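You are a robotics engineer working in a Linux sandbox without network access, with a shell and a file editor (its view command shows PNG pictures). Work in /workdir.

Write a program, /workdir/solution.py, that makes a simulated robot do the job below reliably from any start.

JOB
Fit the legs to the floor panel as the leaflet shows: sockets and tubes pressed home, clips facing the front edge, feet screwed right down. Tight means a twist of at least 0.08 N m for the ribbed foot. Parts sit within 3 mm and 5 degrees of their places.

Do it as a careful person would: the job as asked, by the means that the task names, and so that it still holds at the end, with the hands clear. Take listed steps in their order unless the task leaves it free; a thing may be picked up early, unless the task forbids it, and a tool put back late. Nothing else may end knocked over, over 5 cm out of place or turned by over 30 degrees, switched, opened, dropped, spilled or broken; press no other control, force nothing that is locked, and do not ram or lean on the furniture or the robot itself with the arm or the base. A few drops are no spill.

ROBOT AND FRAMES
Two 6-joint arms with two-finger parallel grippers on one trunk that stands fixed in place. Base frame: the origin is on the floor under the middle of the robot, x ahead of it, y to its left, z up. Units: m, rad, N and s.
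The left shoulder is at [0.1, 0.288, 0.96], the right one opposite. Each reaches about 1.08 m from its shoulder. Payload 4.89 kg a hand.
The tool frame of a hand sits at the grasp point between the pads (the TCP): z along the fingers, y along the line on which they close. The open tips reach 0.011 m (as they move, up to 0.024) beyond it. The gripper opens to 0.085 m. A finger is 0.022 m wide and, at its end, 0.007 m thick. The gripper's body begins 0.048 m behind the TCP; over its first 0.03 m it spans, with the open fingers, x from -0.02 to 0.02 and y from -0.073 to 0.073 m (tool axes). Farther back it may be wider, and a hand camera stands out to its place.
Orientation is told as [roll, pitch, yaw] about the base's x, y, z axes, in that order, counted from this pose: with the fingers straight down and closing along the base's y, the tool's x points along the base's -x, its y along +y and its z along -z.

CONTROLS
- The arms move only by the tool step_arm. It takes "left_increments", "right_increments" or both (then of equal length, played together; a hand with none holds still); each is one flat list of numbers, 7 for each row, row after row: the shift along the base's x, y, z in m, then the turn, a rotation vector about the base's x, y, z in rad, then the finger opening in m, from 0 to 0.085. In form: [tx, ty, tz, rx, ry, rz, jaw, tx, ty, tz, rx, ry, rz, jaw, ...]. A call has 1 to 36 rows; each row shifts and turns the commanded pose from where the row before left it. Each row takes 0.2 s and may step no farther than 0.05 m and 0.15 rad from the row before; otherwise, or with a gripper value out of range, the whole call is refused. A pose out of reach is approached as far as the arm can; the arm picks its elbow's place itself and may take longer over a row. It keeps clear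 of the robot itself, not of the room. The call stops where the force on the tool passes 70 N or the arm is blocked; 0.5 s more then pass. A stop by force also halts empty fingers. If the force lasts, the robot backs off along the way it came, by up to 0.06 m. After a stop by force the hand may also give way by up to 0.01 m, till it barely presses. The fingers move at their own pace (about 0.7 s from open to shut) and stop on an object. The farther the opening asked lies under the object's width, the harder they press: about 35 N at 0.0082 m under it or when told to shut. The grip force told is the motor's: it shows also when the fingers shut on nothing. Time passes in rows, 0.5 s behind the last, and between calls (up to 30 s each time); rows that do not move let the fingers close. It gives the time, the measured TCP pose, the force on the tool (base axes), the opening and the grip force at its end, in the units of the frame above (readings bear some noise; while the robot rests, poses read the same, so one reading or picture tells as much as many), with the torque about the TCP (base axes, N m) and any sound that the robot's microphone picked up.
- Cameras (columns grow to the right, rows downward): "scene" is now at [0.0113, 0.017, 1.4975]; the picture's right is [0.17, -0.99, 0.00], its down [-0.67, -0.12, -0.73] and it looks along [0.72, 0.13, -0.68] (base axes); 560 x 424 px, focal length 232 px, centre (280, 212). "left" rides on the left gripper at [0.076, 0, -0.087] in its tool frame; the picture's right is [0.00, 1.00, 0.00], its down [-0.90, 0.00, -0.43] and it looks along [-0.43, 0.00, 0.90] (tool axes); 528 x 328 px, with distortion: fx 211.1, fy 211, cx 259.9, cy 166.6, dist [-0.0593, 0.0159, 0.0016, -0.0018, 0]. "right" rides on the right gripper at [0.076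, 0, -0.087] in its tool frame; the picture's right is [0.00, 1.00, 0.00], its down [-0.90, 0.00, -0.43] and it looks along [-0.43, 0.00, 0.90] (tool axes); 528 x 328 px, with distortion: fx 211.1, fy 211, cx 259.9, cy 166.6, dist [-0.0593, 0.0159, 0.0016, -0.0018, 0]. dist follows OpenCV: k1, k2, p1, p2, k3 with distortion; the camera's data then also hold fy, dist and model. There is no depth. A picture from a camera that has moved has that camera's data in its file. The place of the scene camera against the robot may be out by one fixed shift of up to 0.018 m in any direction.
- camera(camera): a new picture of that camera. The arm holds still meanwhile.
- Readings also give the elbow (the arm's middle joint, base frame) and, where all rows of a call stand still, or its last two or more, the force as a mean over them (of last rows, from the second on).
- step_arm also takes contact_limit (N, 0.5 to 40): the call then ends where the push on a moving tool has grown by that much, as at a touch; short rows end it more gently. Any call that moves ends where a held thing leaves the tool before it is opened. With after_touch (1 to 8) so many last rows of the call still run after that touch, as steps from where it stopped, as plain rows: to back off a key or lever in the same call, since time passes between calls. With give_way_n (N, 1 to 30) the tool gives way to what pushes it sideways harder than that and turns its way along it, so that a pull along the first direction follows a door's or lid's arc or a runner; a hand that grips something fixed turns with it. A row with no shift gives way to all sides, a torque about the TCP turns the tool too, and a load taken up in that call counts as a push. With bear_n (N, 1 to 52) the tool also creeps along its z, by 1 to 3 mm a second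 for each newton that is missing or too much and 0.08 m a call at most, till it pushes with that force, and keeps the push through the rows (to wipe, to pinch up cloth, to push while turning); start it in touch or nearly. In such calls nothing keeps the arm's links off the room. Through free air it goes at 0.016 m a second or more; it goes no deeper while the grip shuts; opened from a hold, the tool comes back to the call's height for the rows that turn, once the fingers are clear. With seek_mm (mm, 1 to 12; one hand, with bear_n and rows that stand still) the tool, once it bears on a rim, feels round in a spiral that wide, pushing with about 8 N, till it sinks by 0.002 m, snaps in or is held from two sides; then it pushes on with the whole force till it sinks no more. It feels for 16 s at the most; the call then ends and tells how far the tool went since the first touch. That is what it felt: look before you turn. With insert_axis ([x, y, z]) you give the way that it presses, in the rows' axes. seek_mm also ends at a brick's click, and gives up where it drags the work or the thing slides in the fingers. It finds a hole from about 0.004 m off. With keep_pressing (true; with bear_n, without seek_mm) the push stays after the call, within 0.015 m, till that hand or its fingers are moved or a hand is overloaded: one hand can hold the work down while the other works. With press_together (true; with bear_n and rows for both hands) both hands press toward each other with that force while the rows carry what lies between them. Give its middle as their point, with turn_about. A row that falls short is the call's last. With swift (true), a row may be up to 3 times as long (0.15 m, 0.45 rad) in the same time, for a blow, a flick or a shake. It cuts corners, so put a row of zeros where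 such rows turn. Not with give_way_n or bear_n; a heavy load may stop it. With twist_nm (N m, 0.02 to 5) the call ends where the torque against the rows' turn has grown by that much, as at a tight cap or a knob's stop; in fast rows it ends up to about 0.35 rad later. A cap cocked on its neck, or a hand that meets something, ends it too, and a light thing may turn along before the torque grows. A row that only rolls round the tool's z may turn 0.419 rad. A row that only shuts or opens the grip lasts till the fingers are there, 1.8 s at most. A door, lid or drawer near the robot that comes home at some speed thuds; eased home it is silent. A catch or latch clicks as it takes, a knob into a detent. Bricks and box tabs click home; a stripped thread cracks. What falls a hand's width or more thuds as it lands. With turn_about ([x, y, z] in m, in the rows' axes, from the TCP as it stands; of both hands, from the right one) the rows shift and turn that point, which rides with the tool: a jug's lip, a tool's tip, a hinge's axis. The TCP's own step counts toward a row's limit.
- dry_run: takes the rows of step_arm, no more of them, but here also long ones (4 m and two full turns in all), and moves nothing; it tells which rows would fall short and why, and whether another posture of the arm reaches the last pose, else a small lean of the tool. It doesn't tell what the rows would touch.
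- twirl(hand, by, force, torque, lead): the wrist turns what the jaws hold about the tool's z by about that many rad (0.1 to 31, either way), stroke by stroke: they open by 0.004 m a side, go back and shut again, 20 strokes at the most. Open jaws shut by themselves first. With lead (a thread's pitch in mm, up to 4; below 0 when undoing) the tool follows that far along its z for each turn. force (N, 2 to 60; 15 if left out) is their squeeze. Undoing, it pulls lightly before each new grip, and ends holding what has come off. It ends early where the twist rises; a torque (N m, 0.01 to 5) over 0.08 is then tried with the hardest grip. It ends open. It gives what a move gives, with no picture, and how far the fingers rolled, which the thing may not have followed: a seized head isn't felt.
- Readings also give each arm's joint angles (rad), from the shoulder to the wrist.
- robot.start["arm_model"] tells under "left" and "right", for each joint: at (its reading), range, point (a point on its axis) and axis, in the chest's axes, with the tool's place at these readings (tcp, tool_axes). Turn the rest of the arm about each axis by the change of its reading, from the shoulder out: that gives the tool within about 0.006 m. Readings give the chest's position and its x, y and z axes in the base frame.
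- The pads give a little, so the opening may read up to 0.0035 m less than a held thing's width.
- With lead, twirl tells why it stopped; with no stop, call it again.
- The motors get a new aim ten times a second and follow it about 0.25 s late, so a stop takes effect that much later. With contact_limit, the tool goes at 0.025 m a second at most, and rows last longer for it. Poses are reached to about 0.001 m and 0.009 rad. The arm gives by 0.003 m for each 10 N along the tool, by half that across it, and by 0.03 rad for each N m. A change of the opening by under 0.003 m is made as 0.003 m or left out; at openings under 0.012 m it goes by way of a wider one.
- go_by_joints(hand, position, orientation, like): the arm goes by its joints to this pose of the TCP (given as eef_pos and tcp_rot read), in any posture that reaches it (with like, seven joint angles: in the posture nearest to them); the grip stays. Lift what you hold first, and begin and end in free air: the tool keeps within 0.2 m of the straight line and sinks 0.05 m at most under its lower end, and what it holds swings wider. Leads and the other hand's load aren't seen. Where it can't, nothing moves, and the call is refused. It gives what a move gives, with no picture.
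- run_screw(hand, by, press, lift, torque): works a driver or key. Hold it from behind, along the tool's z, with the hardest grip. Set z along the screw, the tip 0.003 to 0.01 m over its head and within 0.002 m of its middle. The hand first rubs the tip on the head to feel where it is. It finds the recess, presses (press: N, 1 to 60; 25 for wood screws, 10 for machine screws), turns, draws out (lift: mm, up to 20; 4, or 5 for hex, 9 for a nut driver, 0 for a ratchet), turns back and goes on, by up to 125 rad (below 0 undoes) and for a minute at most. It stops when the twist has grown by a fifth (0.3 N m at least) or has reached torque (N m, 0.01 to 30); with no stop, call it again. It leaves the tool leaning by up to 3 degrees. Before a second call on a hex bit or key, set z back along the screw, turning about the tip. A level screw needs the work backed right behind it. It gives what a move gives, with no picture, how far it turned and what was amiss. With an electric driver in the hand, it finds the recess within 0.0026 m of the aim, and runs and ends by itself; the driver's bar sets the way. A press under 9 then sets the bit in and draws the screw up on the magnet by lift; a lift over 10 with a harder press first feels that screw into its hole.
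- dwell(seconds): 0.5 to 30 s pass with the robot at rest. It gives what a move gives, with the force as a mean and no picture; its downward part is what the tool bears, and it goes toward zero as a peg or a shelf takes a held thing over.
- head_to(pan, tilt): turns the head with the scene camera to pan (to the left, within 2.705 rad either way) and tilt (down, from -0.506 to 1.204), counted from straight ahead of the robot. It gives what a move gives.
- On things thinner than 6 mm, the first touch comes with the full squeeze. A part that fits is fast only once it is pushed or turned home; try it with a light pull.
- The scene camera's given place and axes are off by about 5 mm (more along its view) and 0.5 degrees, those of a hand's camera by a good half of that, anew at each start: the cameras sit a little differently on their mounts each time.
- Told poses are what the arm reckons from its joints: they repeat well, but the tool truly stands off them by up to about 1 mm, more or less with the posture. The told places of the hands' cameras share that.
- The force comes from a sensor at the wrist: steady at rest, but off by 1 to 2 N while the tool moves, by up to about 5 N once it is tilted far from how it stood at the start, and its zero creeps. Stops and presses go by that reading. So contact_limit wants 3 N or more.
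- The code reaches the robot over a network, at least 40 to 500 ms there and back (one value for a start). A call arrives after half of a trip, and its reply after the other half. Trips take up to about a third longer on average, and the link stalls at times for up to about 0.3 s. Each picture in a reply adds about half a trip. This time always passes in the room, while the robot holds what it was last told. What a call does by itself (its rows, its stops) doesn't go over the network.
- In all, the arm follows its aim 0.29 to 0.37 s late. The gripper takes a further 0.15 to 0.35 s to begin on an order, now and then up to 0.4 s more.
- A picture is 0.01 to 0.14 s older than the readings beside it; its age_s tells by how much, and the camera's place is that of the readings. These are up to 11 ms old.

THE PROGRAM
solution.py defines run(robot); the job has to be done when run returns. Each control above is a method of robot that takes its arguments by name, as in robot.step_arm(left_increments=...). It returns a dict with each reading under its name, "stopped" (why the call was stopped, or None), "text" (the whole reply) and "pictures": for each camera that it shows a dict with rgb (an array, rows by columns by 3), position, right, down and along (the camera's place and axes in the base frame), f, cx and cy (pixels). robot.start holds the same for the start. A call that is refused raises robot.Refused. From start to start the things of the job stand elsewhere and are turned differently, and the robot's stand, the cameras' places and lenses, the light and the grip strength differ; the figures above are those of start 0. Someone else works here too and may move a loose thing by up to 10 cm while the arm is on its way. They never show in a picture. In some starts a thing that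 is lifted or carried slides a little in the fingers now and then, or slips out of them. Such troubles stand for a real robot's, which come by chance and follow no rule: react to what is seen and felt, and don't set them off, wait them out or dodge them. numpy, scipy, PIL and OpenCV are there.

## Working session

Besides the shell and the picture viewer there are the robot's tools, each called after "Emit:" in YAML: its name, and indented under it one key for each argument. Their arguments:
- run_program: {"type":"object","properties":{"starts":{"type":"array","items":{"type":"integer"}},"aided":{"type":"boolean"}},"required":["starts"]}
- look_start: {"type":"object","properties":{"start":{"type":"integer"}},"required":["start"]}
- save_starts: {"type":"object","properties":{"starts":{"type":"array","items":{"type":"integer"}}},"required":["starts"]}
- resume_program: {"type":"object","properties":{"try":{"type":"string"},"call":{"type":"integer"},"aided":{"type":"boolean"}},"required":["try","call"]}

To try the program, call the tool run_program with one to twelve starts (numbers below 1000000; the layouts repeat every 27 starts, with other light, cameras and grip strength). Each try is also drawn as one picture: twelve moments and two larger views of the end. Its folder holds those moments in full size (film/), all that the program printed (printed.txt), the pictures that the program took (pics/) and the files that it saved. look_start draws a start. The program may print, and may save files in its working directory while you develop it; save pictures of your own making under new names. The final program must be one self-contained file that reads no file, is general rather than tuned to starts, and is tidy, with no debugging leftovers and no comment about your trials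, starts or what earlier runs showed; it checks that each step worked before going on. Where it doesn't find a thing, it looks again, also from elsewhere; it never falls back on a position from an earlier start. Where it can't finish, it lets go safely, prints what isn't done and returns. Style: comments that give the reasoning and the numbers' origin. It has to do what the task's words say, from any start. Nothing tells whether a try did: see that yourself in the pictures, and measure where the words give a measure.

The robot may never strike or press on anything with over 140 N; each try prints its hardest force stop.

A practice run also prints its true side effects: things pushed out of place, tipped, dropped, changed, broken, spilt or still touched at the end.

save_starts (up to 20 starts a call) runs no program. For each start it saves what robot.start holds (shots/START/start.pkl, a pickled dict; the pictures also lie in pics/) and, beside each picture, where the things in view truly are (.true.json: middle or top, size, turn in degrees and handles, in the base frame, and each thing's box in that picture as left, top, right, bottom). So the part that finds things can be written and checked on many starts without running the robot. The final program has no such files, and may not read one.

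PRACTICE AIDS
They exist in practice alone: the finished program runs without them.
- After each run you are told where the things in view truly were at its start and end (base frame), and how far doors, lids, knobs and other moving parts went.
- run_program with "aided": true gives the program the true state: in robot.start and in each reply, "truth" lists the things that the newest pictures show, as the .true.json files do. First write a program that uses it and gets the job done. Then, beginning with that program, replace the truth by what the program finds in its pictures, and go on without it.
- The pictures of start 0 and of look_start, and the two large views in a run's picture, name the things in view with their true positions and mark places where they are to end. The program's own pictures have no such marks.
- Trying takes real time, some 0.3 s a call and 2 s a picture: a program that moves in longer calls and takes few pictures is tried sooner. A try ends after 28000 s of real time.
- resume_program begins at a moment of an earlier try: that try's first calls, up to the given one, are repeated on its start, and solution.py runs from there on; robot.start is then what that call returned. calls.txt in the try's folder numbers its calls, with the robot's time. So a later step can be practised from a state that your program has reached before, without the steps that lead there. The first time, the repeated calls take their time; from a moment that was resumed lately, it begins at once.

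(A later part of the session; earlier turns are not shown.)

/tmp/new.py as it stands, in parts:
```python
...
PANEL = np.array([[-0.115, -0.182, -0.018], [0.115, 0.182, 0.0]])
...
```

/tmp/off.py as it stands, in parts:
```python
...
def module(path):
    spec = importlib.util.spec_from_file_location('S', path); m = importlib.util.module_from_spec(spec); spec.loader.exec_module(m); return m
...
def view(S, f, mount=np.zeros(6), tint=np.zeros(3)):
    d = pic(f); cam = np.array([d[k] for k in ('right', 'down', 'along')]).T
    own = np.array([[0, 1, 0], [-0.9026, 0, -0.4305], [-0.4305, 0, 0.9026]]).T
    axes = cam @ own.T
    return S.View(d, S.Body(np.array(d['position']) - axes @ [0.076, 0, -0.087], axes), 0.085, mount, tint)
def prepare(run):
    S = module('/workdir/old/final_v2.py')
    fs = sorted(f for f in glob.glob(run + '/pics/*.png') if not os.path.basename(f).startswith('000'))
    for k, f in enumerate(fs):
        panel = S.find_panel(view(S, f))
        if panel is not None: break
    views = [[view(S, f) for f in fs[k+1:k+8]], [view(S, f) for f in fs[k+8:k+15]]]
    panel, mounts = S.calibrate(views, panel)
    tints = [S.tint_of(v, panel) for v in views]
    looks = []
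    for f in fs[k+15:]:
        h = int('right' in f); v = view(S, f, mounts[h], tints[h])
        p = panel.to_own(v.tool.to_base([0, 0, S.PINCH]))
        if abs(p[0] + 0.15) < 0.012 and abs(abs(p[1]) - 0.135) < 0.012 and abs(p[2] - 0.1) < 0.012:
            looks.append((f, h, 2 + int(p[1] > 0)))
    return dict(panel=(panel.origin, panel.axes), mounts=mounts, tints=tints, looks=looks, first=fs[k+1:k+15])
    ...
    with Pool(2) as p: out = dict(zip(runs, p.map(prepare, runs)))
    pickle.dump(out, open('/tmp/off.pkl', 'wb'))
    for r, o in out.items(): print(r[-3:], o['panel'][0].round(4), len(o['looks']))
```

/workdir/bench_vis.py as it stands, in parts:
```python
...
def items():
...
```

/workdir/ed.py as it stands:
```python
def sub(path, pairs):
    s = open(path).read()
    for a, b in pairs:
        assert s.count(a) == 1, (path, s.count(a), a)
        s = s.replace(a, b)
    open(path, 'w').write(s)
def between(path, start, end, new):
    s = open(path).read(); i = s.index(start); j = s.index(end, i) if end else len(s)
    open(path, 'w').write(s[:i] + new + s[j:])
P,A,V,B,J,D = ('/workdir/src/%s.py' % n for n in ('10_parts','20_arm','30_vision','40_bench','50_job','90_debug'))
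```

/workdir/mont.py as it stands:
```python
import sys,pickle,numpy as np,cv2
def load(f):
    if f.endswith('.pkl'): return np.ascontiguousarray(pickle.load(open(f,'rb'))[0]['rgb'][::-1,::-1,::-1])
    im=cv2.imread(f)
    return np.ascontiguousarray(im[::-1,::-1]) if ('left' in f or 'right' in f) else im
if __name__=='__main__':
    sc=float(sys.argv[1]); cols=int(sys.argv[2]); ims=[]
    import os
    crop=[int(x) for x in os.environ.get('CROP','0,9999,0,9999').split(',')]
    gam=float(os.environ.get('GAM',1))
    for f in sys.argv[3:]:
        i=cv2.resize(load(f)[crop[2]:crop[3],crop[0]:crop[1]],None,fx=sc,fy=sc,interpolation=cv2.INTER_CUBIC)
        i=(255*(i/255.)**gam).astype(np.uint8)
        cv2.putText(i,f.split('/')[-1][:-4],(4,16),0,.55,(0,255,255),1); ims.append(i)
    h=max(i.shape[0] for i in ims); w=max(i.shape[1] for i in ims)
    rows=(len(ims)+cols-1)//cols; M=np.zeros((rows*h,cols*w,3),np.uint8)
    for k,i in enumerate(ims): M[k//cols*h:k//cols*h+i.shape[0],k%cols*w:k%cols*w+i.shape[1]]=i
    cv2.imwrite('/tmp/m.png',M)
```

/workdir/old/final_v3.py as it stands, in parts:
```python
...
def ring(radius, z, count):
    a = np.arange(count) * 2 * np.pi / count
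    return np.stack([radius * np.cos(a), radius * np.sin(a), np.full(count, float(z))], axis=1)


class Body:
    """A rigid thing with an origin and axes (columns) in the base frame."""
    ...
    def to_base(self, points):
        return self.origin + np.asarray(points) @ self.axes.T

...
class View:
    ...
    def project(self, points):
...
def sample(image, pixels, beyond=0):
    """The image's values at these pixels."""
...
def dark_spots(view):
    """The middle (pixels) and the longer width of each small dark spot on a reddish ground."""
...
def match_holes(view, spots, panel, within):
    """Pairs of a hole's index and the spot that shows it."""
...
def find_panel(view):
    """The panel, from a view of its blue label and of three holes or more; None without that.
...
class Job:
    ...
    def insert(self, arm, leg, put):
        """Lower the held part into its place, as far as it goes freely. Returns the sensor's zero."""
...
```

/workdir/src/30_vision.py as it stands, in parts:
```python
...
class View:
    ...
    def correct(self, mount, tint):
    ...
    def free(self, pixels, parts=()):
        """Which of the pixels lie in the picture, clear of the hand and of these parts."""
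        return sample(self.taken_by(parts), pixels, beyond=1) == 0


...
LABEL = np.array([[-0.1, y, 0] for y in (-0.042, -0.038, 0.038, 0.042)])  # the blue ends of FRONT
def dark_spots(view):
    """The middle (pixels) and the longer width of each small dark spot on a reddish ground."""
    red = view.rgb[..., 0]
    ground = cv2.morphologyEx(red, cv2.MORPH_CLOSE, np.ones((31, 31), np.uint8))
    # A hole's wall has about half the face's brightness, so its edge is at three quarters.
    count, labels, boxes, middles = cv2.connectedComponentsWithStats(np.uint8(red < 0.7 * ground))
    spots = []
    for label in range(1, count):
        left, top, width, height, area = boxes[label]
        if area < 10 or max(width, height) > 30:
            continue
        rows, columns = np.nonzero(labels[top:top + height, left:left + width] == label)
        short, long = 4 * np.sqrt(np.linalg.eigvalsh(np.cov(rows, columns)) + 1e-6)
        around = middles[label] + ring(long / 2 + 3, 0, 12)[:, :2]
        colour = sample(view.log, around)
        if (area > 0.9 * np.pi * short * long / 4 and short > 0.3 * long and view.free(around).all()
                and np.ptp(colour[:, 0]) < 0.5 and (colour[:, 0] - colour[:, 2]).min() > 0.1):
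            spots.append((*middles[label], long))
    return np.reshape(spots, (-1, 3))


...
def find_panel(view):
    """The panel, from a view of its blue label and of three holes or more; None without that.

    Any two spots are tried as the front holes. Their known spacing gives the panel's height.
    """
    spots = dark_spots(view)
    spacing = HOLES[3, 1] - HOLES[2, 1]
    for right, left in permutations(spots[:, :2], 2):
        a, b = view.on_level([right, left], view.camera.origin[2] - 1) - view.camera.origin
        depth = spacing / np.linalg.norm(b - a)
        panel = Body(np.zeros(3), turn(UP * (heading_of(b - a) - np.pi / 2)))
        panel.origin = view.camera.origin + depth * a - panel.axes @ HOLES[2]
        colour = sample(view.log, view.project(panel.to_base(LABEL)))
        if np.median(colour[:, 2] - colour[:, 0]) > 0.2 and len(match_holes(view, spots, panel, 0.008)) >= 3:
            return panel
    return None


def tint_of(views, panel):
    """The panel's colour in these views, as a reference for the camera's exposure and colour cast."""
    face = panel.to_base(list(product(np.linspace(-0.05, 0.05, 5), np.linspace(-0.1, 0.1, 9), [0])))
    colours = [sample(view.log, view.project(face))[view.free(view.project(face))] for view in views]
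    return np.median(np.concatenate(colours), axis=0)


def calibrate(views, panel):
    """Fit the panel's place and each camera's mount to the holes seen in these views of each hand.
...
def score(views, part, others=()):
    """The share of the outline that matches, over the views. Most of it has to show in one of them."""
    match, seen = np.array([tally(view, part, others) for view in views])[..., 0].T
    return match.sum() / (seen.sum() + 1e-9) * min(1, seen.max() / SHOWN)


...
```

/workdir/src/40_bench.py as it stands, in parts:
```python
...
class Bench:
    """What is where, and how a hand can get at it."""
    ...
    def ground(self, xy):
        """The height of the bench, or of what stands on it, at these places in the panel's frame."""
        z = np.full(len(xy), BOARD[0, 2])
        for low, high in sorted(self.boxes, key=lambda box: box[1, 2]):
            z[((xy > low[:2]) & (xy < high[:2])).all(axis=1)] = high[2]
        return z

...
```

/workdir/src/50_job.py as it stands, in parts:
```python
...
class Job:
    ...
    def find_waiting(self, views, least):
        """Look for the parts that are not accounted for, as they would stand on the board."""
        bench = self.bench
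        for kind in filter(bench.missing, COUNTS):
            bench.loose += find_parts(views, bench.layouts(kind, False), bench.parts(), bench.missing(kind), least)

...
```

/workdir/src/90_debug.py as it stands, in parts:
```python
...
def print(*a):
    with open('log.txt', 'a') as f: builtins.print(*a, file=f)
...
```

Emit:
run_program:
  starts: [225,228,204]
  aided: true

```text
start 225: the program ran to its end; ended at 2044 s after 751 calls; force stops 0; side effects: none; picture: runs/058_start225/film.png
truly, at the start (base frame, m): plinth clip middle [0.913, 0.598, 0.766], turned -90.0 degrees; plinth clip middle [0.913, -0.158, 0.766], turned -90.0 degrees; leg socket middle [0.727, 0.482, 0.771], turned -90.0 degrees; leg tube middle [0.915, 0.46, 0.804], turned -90.0 degrees; ribbed foot middle [0.82, 0.482, 0.778], turned -90.0 degrees; leg socket middle [0.727, 0.577, 0.771], turned -90.0 degrees; leg tube middle [0.915, 0.525, 0.804], turned -90.0 degrees; ribbed foot middle [0.82, 0.577, 0.778], turned -90.0 degrees; leg socket middle [0.727, -0.042, 0.771], turned -90.0 degrees; leg tube middle [0.915, -0.02, 0.804], turned -90.0 degrees; ribbed foot middle [0.82, -0.042, 0.778], turned -90.0 degrees; leg socket middle [0.727, -0.137, 0.771], turned -90.0 degrees; leg tube middle [0.915, -0.085, 0.804], turned -90.0 degrees; ribbed foot middle [0.82, -0.137, 0.778], turned -90.0 degrees
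truly, at the end (base frame, m): plinth clip middle [0.744, 0.355, 0.81], turned -92.0 degrees; plinth clip middle [0.744, 0.085, 0.81], turned -90.0 degrees; leg socket middle [0.891, 0.354, 0.778], turned -100.0 degrees; leg tube middle [0.891, 0.354, 0.827], turned -15.0 degrees; ribbed foot middle [0.891, 0.354, 0.881], turned -26.0 degrees; leg socket middle [0.751, 0.354, 0.778], turned -107.0 degrees; leg tube middle [0.751, 0.354, 0.827], turned -115.0 degrees; ribbed foot middle [0.751, 0.354, 0.881], turned -122.0 degrees; leg socket middle [0.891, 0.084, 0.778], turned -79.0 degrees; leg tube middle [0.891, 0.085, 0.827], turned -171.0 degrees; ribbed foot middle [0.891, 0.085, 0.881], turned -167.0 degrees; leg socket middle [0.751, 0.084, 0.778], turned -77.0 degrees; leg tube middle [0.751, 0.085, 0.827], turned -138.0 degrees; ribbed foot middle [0.751, 0.085, 0.881], turned -138.0 degrees
Trouble: the socket is no longer where it was
Trouble: the socket is no longer where it was
clip front right 0.59 -0.4
clip front left 0.61 -1.9
feel True short 3.7 [0.6 0.  1.2] ['snap', 'pop'] // feel True short 4.4 [0.1 0.1 0.6] ['snap', 'pop'] // feel False short 1.2 [1.  1.2 2.6] ['snap', 'pop'] // rear right in
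feel True short 6.4 [-1.2  0.4  1.5] ['snap', 'pop'] // feel False short 1.0 [-2.   1.   0.9] ['snap', 'pop'] // rear left in
feel True short 0.7 [0.7 0.  1. ] ['snap'] // feel True short 1.5 [0.7 1.2 0.7] ['snap', 'pop'] // front right in
feel True short 4.8 [-0.1  0.3 -0.4] ['snap', 'pop'] // feel False short 1.2 [-1.1  1.   2.6] ['snap', 'pop'] // front left in
clip front right 0.63 -0.6
clip front left 0.62 -2.1
All four legs are fitted.

start 228: the program ran to its end; ended at 1643 s after 636 calls; force stops 0; side effects: none; picture: runs/058_start228/film.png
truly, at the start (base frame, m): plinth clip middle [0.913, 0.548, 0.766], turned -90.0 degrees; plinth clip middle [0.927, -0.194, 0.766], turned -90.0 degrees; leg socket middle [0.727, 0.432, 0.771], turned -90.0 degrees; leg tube middle [0.915, 0.41, 0.804], turned -90.0 degrees; ribbed foot middle [0.82, 0.432, 0.778], turned -90.0 degrees; leg socket middle [0.727, 0.527, 0.771], turned -90.0 degrees; leg tube middle [0.915, 0.475, 0.804], turned -90.0 degrees; ribbed foot middle [0.82, 0.527, 0.778], turned -90.0 degrees; leg socket middle [0.727, -0.092, 0.771], turned -90.0 degrees; leg tube middle [0.915, -0.07, 0.804], turned -90.0 degrees; ribbed foot middle [0.82, -0.092, 0.778], turned -90.0 degrees; leg socket middle [0.727, -0.187, 0.771], turned -90.0 degrees; leg tube middle [0.915, -0.135, 0.804], turned -90.0 degrees; ribbed foot middle [0.82, -0.187, 0.778], turned -90.0 degrees; unit floor panel middle [0.82, 0.17, 0.761], turned -90.0 degrees; leg kit board middle [0.815, 0.17, 0.758], turned -90.0 degrees
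truly, at the end (base frame, m): plinth clip middle [0.744, 0.306, 0.81], turned -88.0 degrees; plinth clip middle [0.744, 0.036, 0.81], turned -92.0 degrees; leg socket middle [0.89, 0.305, 0.778], turned -99.0 degrees; leg tube middle [0.89, 0.305, 0.827], turned 179.0 degrees; ribbed foot middle [0.89, 0.305, 0.881], turned -152.0 degrees; leg socket middle [0.75, 0.305, 0.778], turned -108.0 degrees; leg tube middle [0.75, 0.305, 0.827], turned -160.0 degrees; ribbed foot middle [0.75, 0.305, 0.881], turned -163.0 degrees; leg socket middle [0.89, 0.035, 0.778], turned -77.0 degrees; leg tube middle [0.89, 0.036, 0.827], turned -129.0 degrees; ribbed foot middle [0.89, 0.036, 0.881], turned -86.0 degrees; leg socket middle [0.75, 0.035, 0.778], turned -76.0 degrees; leg tube middle [0.75, 0.035, 0.827], turned -137.0 degrees; ribbed foot middle [0.75, 0.035, 0.881], turned -136.0 degrees
clip front right 0.57 -7.9
clip front right 0.56 -1.6
clip front left 0.57 -4.0
clip front left 0.62 +0.3
feel False short 0.8 [ 0.4 -1.8 -0.3] ['snap'] // rear right in
feel False short 0.8 [-0.4 -0.9  2.7] ['snap', 'pop'] // rear left in
feel False short 2.1 [-1.  -0.2  3.4] ['snap', 'pop'] // front right in
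feel False short 0.9 [-1.   1.8  2.8] ['snap'] // front left in
clip front right 0.56 -1.6
clip front left 0.56 +2.2
All four legs are fitted.

start 204: the program ran to its end; ended at 1522 s after 565 calls; force stops 0; side effects: none; picture: runs/058_start204/film.png
truly, at the start (base frame, m): plinth clip middle [0.913, 0.598, 0.766], turned -90.0 degrees; plinth clip middle [0.913, -0.158, 0.766], turned -90.0 degrees; leg socket middle [0.727, 0.482, 0.771], turned -90.0 degrees; leg tube middle [0.915, 0.46, 0.804], turned -90.0 degrees; ribbed foot middle [0.82, 0.482, 0.778], turned -90.0 degrees; leg socket middle [0.727, 0.577, 0.771], turned -90.0 degrees; leg tube middle [0.915, 0.525, 0.804], turned -90.0 degrees; ribbed foot middle [0.82, 0.577, 0.778], turned -90.0 degrees; leg socket middle [0.727, -0.042, 0.771], turned -90.0 degrees; leg tube middle [0.915, -0.02, 0.804], turned -90.0 degrees; ribbed foot middle [0.82, -0.042, 0.778], turned -90.0 degrees; leg socket middle [0.727, -0.137, 0.771], turned -90.0 degrees; leg tube middle [0.915, -0.085, 0.804], turned -90.0 degrees; ribbed foot middle [0.82, -0.137, 0.778], turned -90.0 degrees
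truly, at the end (base frame, m): plinth clip middle [0.743, 0.356, 0.81], turned -92.0 degrees; plinth clip middle [0.743, 0.086, 0.81], turned -92.0 degrees; leg socket middle [0.889, 0.356, 0.778], turned -99.0 degrees; leg tube middle [0.889, 0.356, 0.827], turned -121.0 degrees; ribbed foot middle [0.889, 0.356, 0.881], turned -102.0 degrees; leg socket middle [0.749, 0.356, 0.778], turned -108.0 degrees; leg tube middle [0.75, 0.356, 0.827], turned -103.0 degrees; ribbed foot middle [0.75, 0.356, 0.881], turned -106.0 degrees; leg socket middle [0.889, 0.086, 0.778], turned -78.0 degrees; leg tube middle [0.889, 0.085, 0.827], turned -79.0 degrees; ribbed foot middle [0.889, 0.085, 0.881], turned -85.0 degrees; leg socket middle [0.749, 0.086, 0.778], turned -78.0 degrees; leg tube middle [0.749, 0.086, 0.827], turned 8.0 degrees; ribbed foot middle [0.749, 0.086, 0.881], turned 9.0 degrees
clip front right 0.62 -1.8
clip front left 0.57 +3.8
clip front left 0.63 -2.8
clip front left 0.64 -1.6
feel False short 0.9 [ 0.  -0.1  2.9] ['snap', 'pop'] // rear right in
feel False short 0.9 [-0.4  0.4  3.2] ['snap', 'pop'] // rear left in
feel False short 1.3 [-0.4 -0.2  3.6] ['snap', 'pop'] // front right in
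feel False short 0.8 [-2.3 -0.1  0.1] ['snap', 'pop'] // front left in
clip front right 0.63 -5.2
clip front right 0.61 -4.0
clip front right 0.60 -1.8
clip front left 0.63 -1.9
All four legs are fitted.
```

```bash
cd /workdir && cp old/final_v3.py solution.py
```

```text
(no output)
```

```bash
cd /workdir && P=runs/058_start225/pics && ls $P | grep png | head -70 | tr '\n' ' '; echo; ls runs/056_start225/pics | grep png | head -40 | tr '\n' ' '; grep camera runs/058_start225/calls.txt | head -50 | tr '\n' ';'
```

```text
000_left.png 000_right.png 000_scene.png 005_left.png 007_left.png 011_right.png 015_left.png 019_right.png 023_left.png 026_left.png 030_right.png 034_left.png 036_left.png 039_left.png 042_left.png 045_left.png 047_left.png 050_left.png 055_right.png 057_right.png 060_right.png 063_right.png 066_right.png 068_right.png 071_right.png 075_left.png 081_left.png 084_left.png 086_left.png 090_right.png 092_right.png 094_right.png 098_left.png 104_left.png 106_left.png 108_left.png 112_right.png 114_right.png 116_right.png 120_left.png 128_left.png 141_left.png 150_left.png 168_right.png 174_right.png 191_left.png 193_left.png 200_left.png 216_left.png 222_left.png 243_left.png 250_left.png 276_right.png 283_right.png 308_left.png 314_left.png 335_right.png 342_right.png 350_left.png 353_left.png 359_left.png 366_left.png 368_left.png 376_left.png 385_left.png 461_left.png 489_left.png 507_left.png 513_left.png 574_left.png 
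000_left.png 000_right.png 000_scene.png 005_left.png 007_left.png 011_right.png 015_left.png 019_right.png 023_left.png 025_left.png 029_right.png 033_left.png 036_left.png 038_left.png 041_left.png 044_left.png 046_left.png 049_left.png 054_right.png 056_right.png 059_right.png 062_right.png 065_right.png 067_right.png 070_right.png 074_left.png 081_left.png 096_left.png 103_left.png 122_right.png 128_right.png 147_left.png 149_left.png 156_left.png 173_left.png 179_left.png 204_left.png 211_left.png 233_right.png 239_right.png 4 6.7 s camera;6 9.0 s camera;9 16.1 s camera;12 21.5 s camera;15 27.6 s camera;18 34.4 s camera;20 36.7 s camera;23 45.0 s camera;26 52.8 s camera;28 56.9 s camera;30 61.7 s camera;32 68.5 s camera;34 74.8 s camera;36 78.8 s camera;38 85.1 s camera;41 98.0 s camera;43 103.0 s camera;45 107.0 s camera;47 113.7 s camera;49 120.1 s camera;51 124.0 s camera;53 130.4 s camera;56 174.3 s camera;61 185.3 s camera;63 189.2 s camera;65 193.1 s camera;68 203.5 s camera;70 207.6 s camera;72 211.5 s camera;75 255.3 s camera;80 266.6 s camera;82 270.5 s camera;84 274.5 s camera;87 284.9 s camera;89 289.2 s camera;91 293.1 s camera;94 336.6 s camera;101 349.0 s camera;113 370.0 s camera;122 385.3 s camera;138 414.5 s camera;144 425.9 s camera;160 457.8 s camera;162 459.3 s camera;168 470.6 s camera;183 494.1 s camera;189 505.1 s camera;209 537.6 s camera;215 548.7 s camera;240 592.1 s camera;
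```

```bash
cd /workdir && P=runs/058_start225/pics && python3 mont.py 0.9 3 $P/{005_left,007_left,011_right,030_right,075_left,098_left,120_left,081_left,034_left}.png && cat > /tmp/off7.py <<'EOF'
import sys, pickle; sys.path.insert(0, '/tmp')
from off import *
O = pickle.load(open('/tmp/off.pkl', 'rb')); S = module(sys.argv[1])
for run, o in O.items():
    fs = sorted(f for f in glob.glob(run + '/pics/*.png') if not os.path.basename(f).startswith('000'))
    v = view(S, fs[0], o['mounts'][0]); panel = S.Body(*o['panel'])
    spots = S.dark_spots(v)
    ringc = [S.sample(v.log, v.project(h) + S.ring(8, 0, 12)[:, :2]) for h in panel.to_base(S.HOLES)]
    lab = S.sample(v.log, v.project(panel.to_base(S.LABEL)))
    print(run[-3:], 'looks', fs.index(o['first'][0]), 'found', S.find_panel(v) is not None, 'spots', len(spots), 'holes', len(S.match_holes(v, spots, panel, 0.015)), 'r-b min', np.round([(c[:, 0] - c[:, 2]).min() for c in ringc], 2), 'label b-r %.2f' % np.median(lab[:, 2] - lab[:, 0]), 'tints r-b', np.round([t[0] - t[2] for t in o['tints']], 2), 'g', np.round([np.exp(t[1]) - 8 for t in o['tints']]))
EOF
python3 /tmp/off7.py old/final_v3.py
```

```text
200 looks 1 found True spots 7 holes 3 r-b min [0.52 0.42 0.47 0.49] label b-r 0.77 tints r-b [0.51 0.47] g [113. 108.]
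201 looks 1 found True spots 5 holes 3 r-b min [0.08 0.3  0.31 0.34] label b-r 0.91 tints r-b [0.34 0.47] g [113. 116.]
202 looks 1 found True spots 4 holes 3 r-b min [0.04 0.24 0.3  0.31] label b-r 0.95 tints r-b [0.33 0.46] g [108. 119.]
203 looks 1 found True spots 6 holes 3 r-b min [0.55 0.47 0.52 0.54] label b-r 0.73 tints r-b [0.56 0.54] g [ 96. 116.]
204 looks 1 found True spots 5 holes 3 r-b min [0.49 0.33 0.49 0.49] label b-r 0.77 tints r-b [0.5  0.53] g [ 92. 122.]
205 looks 1 found True spots 6 holes 3 r-b min [0.4  0.44 0.5  0.5 ] label b-r 0.76 tints r-b [0.52 0.47] g [ 89. 108.]
206 looks 1 found True spots 3 holes 3 r-b min [0.37 0.12 0.37 0.35] label b-r 0.92 tints r-b [0.36 0.45] g [112. 115.]
207 looks 1 found True spots 4 holes 3 r-b min [0.48 0.43 0.47 0.49] label b-r 0.78 tints r-b [0.52 0.57] g [ 92. 125.]
208 looks 1 found True spots 4 holes 3 r-b min [0.45 0.3  0.45 0.45] label b-r 0.83 tints r-b [0.44 0.43] g [100. 106.]
209 looks 1 found True spots 6 holes 3 r-b min [0.18 0.32 0.38 0.38] label b-r 0.88 tints r-b [0.41 0.44] g [107. 130.]
210 looks 1 found True spots 10 holes 3 r-b min [0.24 0.42 0.5  0.5 ] label b-r 0.74 tints r-b [0.53 0.56] g [108. 120.]
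211 looks 1 found True spots 8 holes 3 r-b min [0.27 0.4  0.46 0.46] label b-r 0.79 tints r-b [0.49 0.41] g [ 94. 110.]
212 looks 1 found True spots 4 holes 3 r-b min [0.29 0.4  0.47 0.47] label b-r 0.77 tints r-b [0.5  0.51] g [102. 129.]
213 looks 1 found True spots 4 holes 3 r-b min [0.31 0.31 0.39 0.39] label b-r 0.86 tints r-b [0.41 0.41] g [ 98. 127.]
214 looks 1 found True spots 8 holes 3 r-b min [0.16 0.38 0.43 0.45] label b-r 0.81 tints r-b [0.46 0.41] g [106. 120.]
215 looks 1 found True spots 7 holes 3 r-b min [0.4  0.19 0.4  0.4 ] label b-r 0.87 tints r-b [0.39 0.46] g [101. 114.]
216 looks 1 found True spots 6 holes 3 r-b min [0.16 0.42 0.47 0.48] label b-r 0.77 tints r-b [0.5  0.57] g [105. 126.]
217 looks 1 found True spots 9 holes 3 r-b min [0.22 0.42 0.5  0.5 ] label b-r 0.77 tints r-b [0.51 0.57] g [ 94. 118.]
218 looks 1 found True spots 4 holes 3 r-b min [0.07 0.3  0.34 0.37] label b-r 0.87 tints r-b [0.38 0.55] g [125. 146.]
219 looks 1 found True spots 5 holes 3 r-b min [0.33 0.34 0.37 0.4 ] label b-r 0.86 tints r-b [0.42 0.47] g [ 98. 112.]
220 looks 1 found True spots 7 holes 3 r-b min [0.43 0.37 0.4  0.42] label b-r 0.84 tints r-b [0.44 0.45] g [106. 117.]
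221 looks 1 found True spots 5 holes 3 r-b min [0.1  0.36 0.41 0.41] label b-r 0.83 tints r-b [0.43 0.52] g [123. 127.]
222 looks 1 found True spots 3 holes 3 r-b min [0.18 0.36 0.43 0.42] label b-r 0.80 tints r-b [0.46 0.43] g [137. 140.]
223 looks 1 found True spots 8 holes 3 r-b min [0.48 0.4  0.44 0.46] label b-r 0.78 tints r-b [0.47 0.54] g [113. 118.]
224 looks 1 found True spots 7 holes 3 r-b min [0.13 0.36 0.41 0.42] label b-r 0.84 tints r-b [0.46 0.41] g [ 94. 126.]
225 looks 8 found False spots 0 holes 0 r-b min [-0.14 -0.45 -0.15 -0.15] label b-r 1.38 tints r-b [-0.15  0.54] g [117. 146.]
226 looks 1 found True spots 6 holes 3 r-b min [0.44 0.34 0.38 0.41] label b-r 0.84 tints r-b [0.4  0.57] g [129. 117.]
227 looks 1 found True spots 9 holes 3 r-b min [0.45 0.44 0.51 0.51] label b-r 0.76 tints r-b [0.54 0.54] g [ 91. 119.]
228 looks 1 found True spots 4 holes 3 r-b min [0.21 0.28 0.33 0.35] label b-r 0.90 tints r-b [0.36 0.4 ] g [103. 113.]
229 looks 1 found True spots 16 holes 3 r-b min [0.55 0.46 0.52 0.53] label b-r 0.72 tints r-b [0.56 0.47] g [116. 157.]
230 looks 1 found True spots 7 holes 3 r-b min [0.2  0.44 0.46 0.49] label b-r 0.76 tints r-b [0.5  0.53] g [124. 127.]
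231 looks 1 found True spots 6 holes 3 r-b min [0.46 0.41 0.47 0.45] label b-r 0.82 tints r-b [0.47 0.54] g [ 92. 118.]
```

View /tmp/m.png

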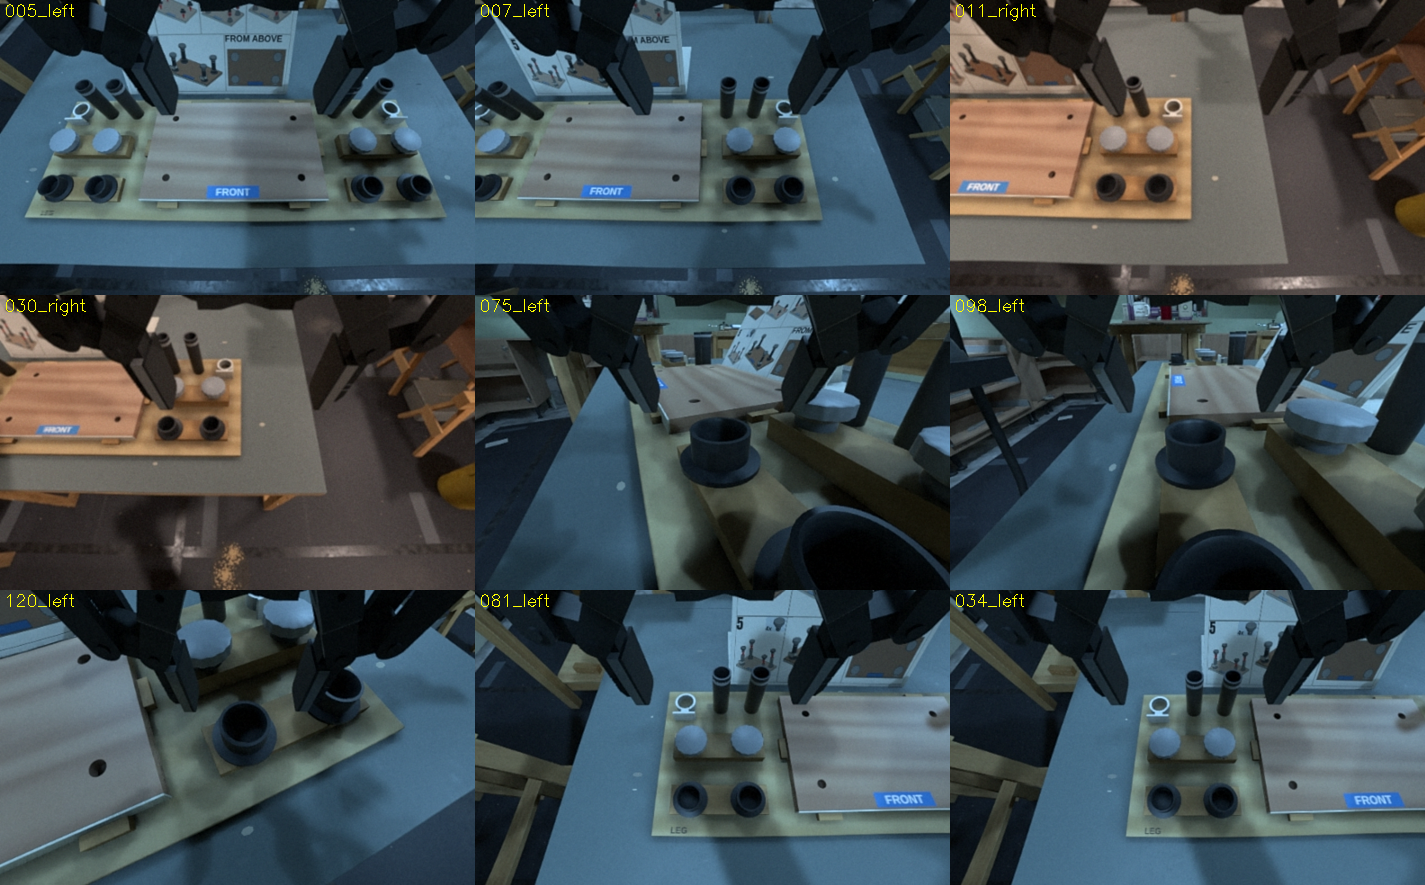

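```bash
cd /workdir && grep -n "def dark_spots" -A22 src/30_vision.py | head -30 && ./py - <<'EOF'
from ed import *
sub(V, [('each small dark spot on a reddish ground.', 'each small dark spot on an even ground.'),
('''        colour = sample(view.log, around)
        if (area > 0.9 * np.pi * short * long / 4 and short > 0.3 * long and view.free(around).all()
                and np.ptp(colour[:, 0]) < 0.5 and (colour[:, 0] - colour[:, 2]).min() > 0.1):
''', '''        if (area > 0.9 * np.pi * short * long / 4 and short > 0.3 * long and view.free(around).all()
                and np.ptp(sample(view.log, around)[:, 0]) < 0.5):
'''),
('''        colour = sample(view.log, view.project(panel.to_base(LABEL)))
        if np.median(colour[:, 2] - colour[:, 0]) > 0.2 and len(match_holes(view, spots, panel, 0.008)) >= 3:
''', '''        # Whatever the camera's colour cast, the label has 3.5 times the blue to its red of the wood behind it.
        label, wood = (sample(view.log, view.project(panel.to_base(LABEL + [x, 0, 0]))) for x in (0, 0.03))
        if np.median((label - wood) @ [-1, 0, 1]) > np.log(2) and len(match_holes(view, spots, panel, 0.008)) >= 3:
''')])
EOF
python3 final.py old/final_v4.py && cat > /tmp/off8.py <<'EOF'
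import sys, pickle; sys.path.insert(0, '/tmp')
import off
from off import *
O = pickle.load(open('/tmp/off.pkl', 'rb')); raw = off.pic
CASTS = dict(none=(1, 1, 1), blue=(.62, 1, 1.25), warm=(1.25, 1, .62), green=(.75, 1.1, .75), magenta=(1.2, .8, 1.2), dark=(.5, .5, .5), bright=(1.5, 1.5, 1.5))
def one(job):
    run, cast, parts = job; o = O[run]; S = module('/workdir/old/final_v4.py')
    def pic(f):
        d = raw(f); d['rgb'] = np.uint8(np.clip(d['rgb'] * np.array(CASTS[cast]), 0, 255)); return d
    off.pic = pic
    fs = sorted(f for f in glob.glob(run + '/pics/*.png') if not os.path.basename(f).startswith('000'))
    panel = S.find_panel(view(S, fs[0]))
    if panel is None: return '%s %s NO PANEL' % (run[-3:], cast)
    views = [[view(S, f) for f in o['first'][:7]], [view(S, f) for f in o['first'][7:]]]
    n = [sum(len(S.match_holes(v, S.dark_spots(v), panel, 0.015)) for v in own) for own in views]
    panel, mounts = S.calibrate(views, panel)
    txt = '%s %-7s n %s dpanel %.1f dmount %s' % (run[-3:], cast, n, 1000 * np.linalg.norm(panel.origin - o['panel'][0]), (1000 * np.linalg.norm((mounts - o['mounts'])[:, :3], axis=1)).round(1))
    if run.endswith('225'): txt += ' old left %s new left %s' % ((1000 * o['mounts'][0]).round(1), (1000 * mounts[0]).round(1))
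    if parts:
        for own, m in zip(views, mounts):
            t = S.tint_of(own, panel)
            for v in own: v.correct(m, t)
        j = S.Job.__new__(S.Job); j.bench = S.Bench(panel); kit = views[0][:3] + views[1][:3]
        j.find_waiting(kit, S.SURE)
        txt += ' parts %d min score %.2f' % (len(j.bench.loose), min(S.score(kit, p, j.bench.parts([p])) for p in j.bench.loose))
    return txt
if __name__ == '__main__':
    from multiprocessing import Pool
    jobs = [(r, 'none', r.endswith('225')) for r in O] + [(r, c, True) for r in O if r[-3:] in ('201', '228') for c in list(CASTS)[1:]]
    with Pool(2) as p: print('\n'.join(p.map(one, jobs, 1)))
EOF
export OMP_NUM_THREADS=1; time timeout 500 python3 /tmp/off8.py
```

```text
102:def dark_spots(view):
103-    """The middle (pixels) and the longer width of each small dark spot on a reddish ground."""
104-    red = view.rgb[..., 0]
105-    ground = cv2.morphologyEx(red, cv2.MORPH_CLOSE, np.ones((31, 31), np.uint8))
106-    # A hole's wall has about half the face's brightness, so its edge is at three quarters.
107-    count, labels, boxes, middles = cv2.connectedComponentsWithStats(np.uint8(red < 0.7 * ground))
108-    spots = []
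109-    for label in range(1, count):
110-        left, top, width, height, area = boxes[label]
111-        if area < 10 or max(width, height) > 30:
112-            continue
113-        rows, columns = np.nonzero(labels[top:top + height, left:left + width] == label)
114-        short, long = 4 * np.sqrt(np.linalg.eigvalsh(np.cov(rows, columns)) + 1e-6)
115-        around = middles[label] + ring(long / 2 + 3, 0, 12)[:, :2]
116-        colour = sample(view.log, around)
117-        if (area > 0.9 * np.pi * short * long / 4 and short > 0.3 * long and view.free(around).all()
118-                and np.ptp(colour[:, 0]) < 0.5 and (colour[:, 0] - colour[:, 2]).min() > 0.1):
119-            spots.append((*middles[label], long))
120-    return np.reshape(spots, (-1, 3))
121-
122-
123-def match_holes(view, spots, panel, within):
124-    """Pairs of a hole's index and the spot that shows it."""
never used: {}
undefined: set()
1717 lines; long: []
200 none    n [17, 17] dpanel 0.0 dmount [0. 0.]
201 none    n [16, 17] dpanel 0.0 dmount [0. 0.]
202 none    n [17, 17] dpanel 0.0 dmount [0. 0.]
203 none    n [17, 17] dpanel 0.0 dmount [0. 0.]
204 none    n [17, 17] dpanel 0.0 dmount [0. 0.]
205 none    n [17, 17] dpanel 0.0 dmount [0. 0.]
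206 none    n [16, 17] dpanel 0.0 dmount [0. 0.]
207 none    n [17, 18] dpanel 0.0 dmount [0. 0.]
208 none    n [17, 17] dpanel 0.0 dmount [0. 0.]
209 none    n [17, 17] dpanel 0.0 dmount [0. 0.]
210 none    n [17, 17] dpanel 0.0 dmount [0. 0.]
211 none    n [17, 17] dpanel 0.0 dmount [0. 0.]
212 none    n [17, 17] dpanel 0.0 dmount [0. 0.]
213 none    n [17, 17] dpanel 0.0 dmount [0. 0.]
214 none    n [17, 17] dpanel 0.0 dmount [0. 0.]
215 none    n [16, 17] dpanel 0.0 dmount [0. 0.]
216 none    n [17, 11] dpanel 0.0 dmount [0. 0.]
217 none    n [17, 17] dpanel 0.0 dmount [0. 0.]
218 none    n [17, 17] dpanel 0.0 dmount [0. 0.]
219 none    n [16, 12] dpanel 0.0 dmount [0. 0.]
220 none    n [17, 17] dpanel 0.0 dmount [0. 0.]
221 none    n [17, 17] dpanel 0.0 dmount [0. 0.]
222 none    n [16, 17] dpanel 0.0 dmount [0. 0.]
223 none    n [16, 17] dpanel 0.0 dmount [0. 0.]
224 none    n [17, 17] dpanel 0.0 dmount [0. 0.]
225 none    n [18, 17] dpanel 1.0 dmount [5.  0.5] old left [ 0.  0. -0.  0. -0.  0.] new left [ 2.5  0.6  4.3 -5.6  5.6  1. ] parts 14 min score 0.81
226 none    n [17, 17] dpanel 0.0 dmount [0. 0.]
227 none    n [17, 17] dpanel 0.0 dmount [0. 0.]
228 none    n [16, 17] dpanel 0.0 dmount [0. 0.]
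229 none    n [17, 17] dpanel 0.0 dmount [0. 0.]
230 none    n [17, 17] dpanel 0.0 dmount [0. 0.]
231 none    n [17, 17] dpanel 0.0 dmount [0. 0.]
201 blue    n [16, 17] dpanel 0.0 dmount [0. 0.] parts 14 min score 0.88
201 warm    n [16, 17] dpanel 0.0 dmount [0. 0.] parts 14 min score 0.88
201 green   n [16, 17] dpanel 0.0 dmount [0. 0.] parts 14 min score 0.88
201 magenta n [16, 17] dpanel 0.0 dmount [0. 0.] parts 14 min score 0.88
201 dark    n [17, 17] dpanel 0.0 dmount [0.2 0. ] parts 14 min score 0.87
201 bright  n [17, 17] dpanel 0.0 dmount [0.1 0.1] parts 14 min score 0.88
228 blue    n [16, 17] dpanel 0.0 dmount [0.  0.1] parts 14 min score 0.87
228 warm    n [16, 17] dpanel 0.0 dmount [0. 0.] parts 14 min score 0.89
228 green   n [16, 17] dpanel 0.0 dmount [0.1 0.1] parts 14 min score 0.88
228 magenta n [16, 17] dpanel 0.0 dmount [0. 0.] parts 14 min score 0.89
228 dark    n [16, 17] dpanel 0.0 dmount [0.1 0. ] parts 14 min score 0.86
228 bright  n [17, 17] dpanel 0.1 dmount [0.2 0.1] parts 14 min score 0.88
real	4m28.855s
user	8m19.062s
sys	0m2.812s
```

```bash
cd /workdir && rm -rf old/src_v7 && cp -r src old/src_v7 && cp old/final_v4.py solution.py && python3 -c "import solution" && grep -nE "open\(|pickle|truth|#dbg|test rig" solution.py
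```

```text
(no output)
```

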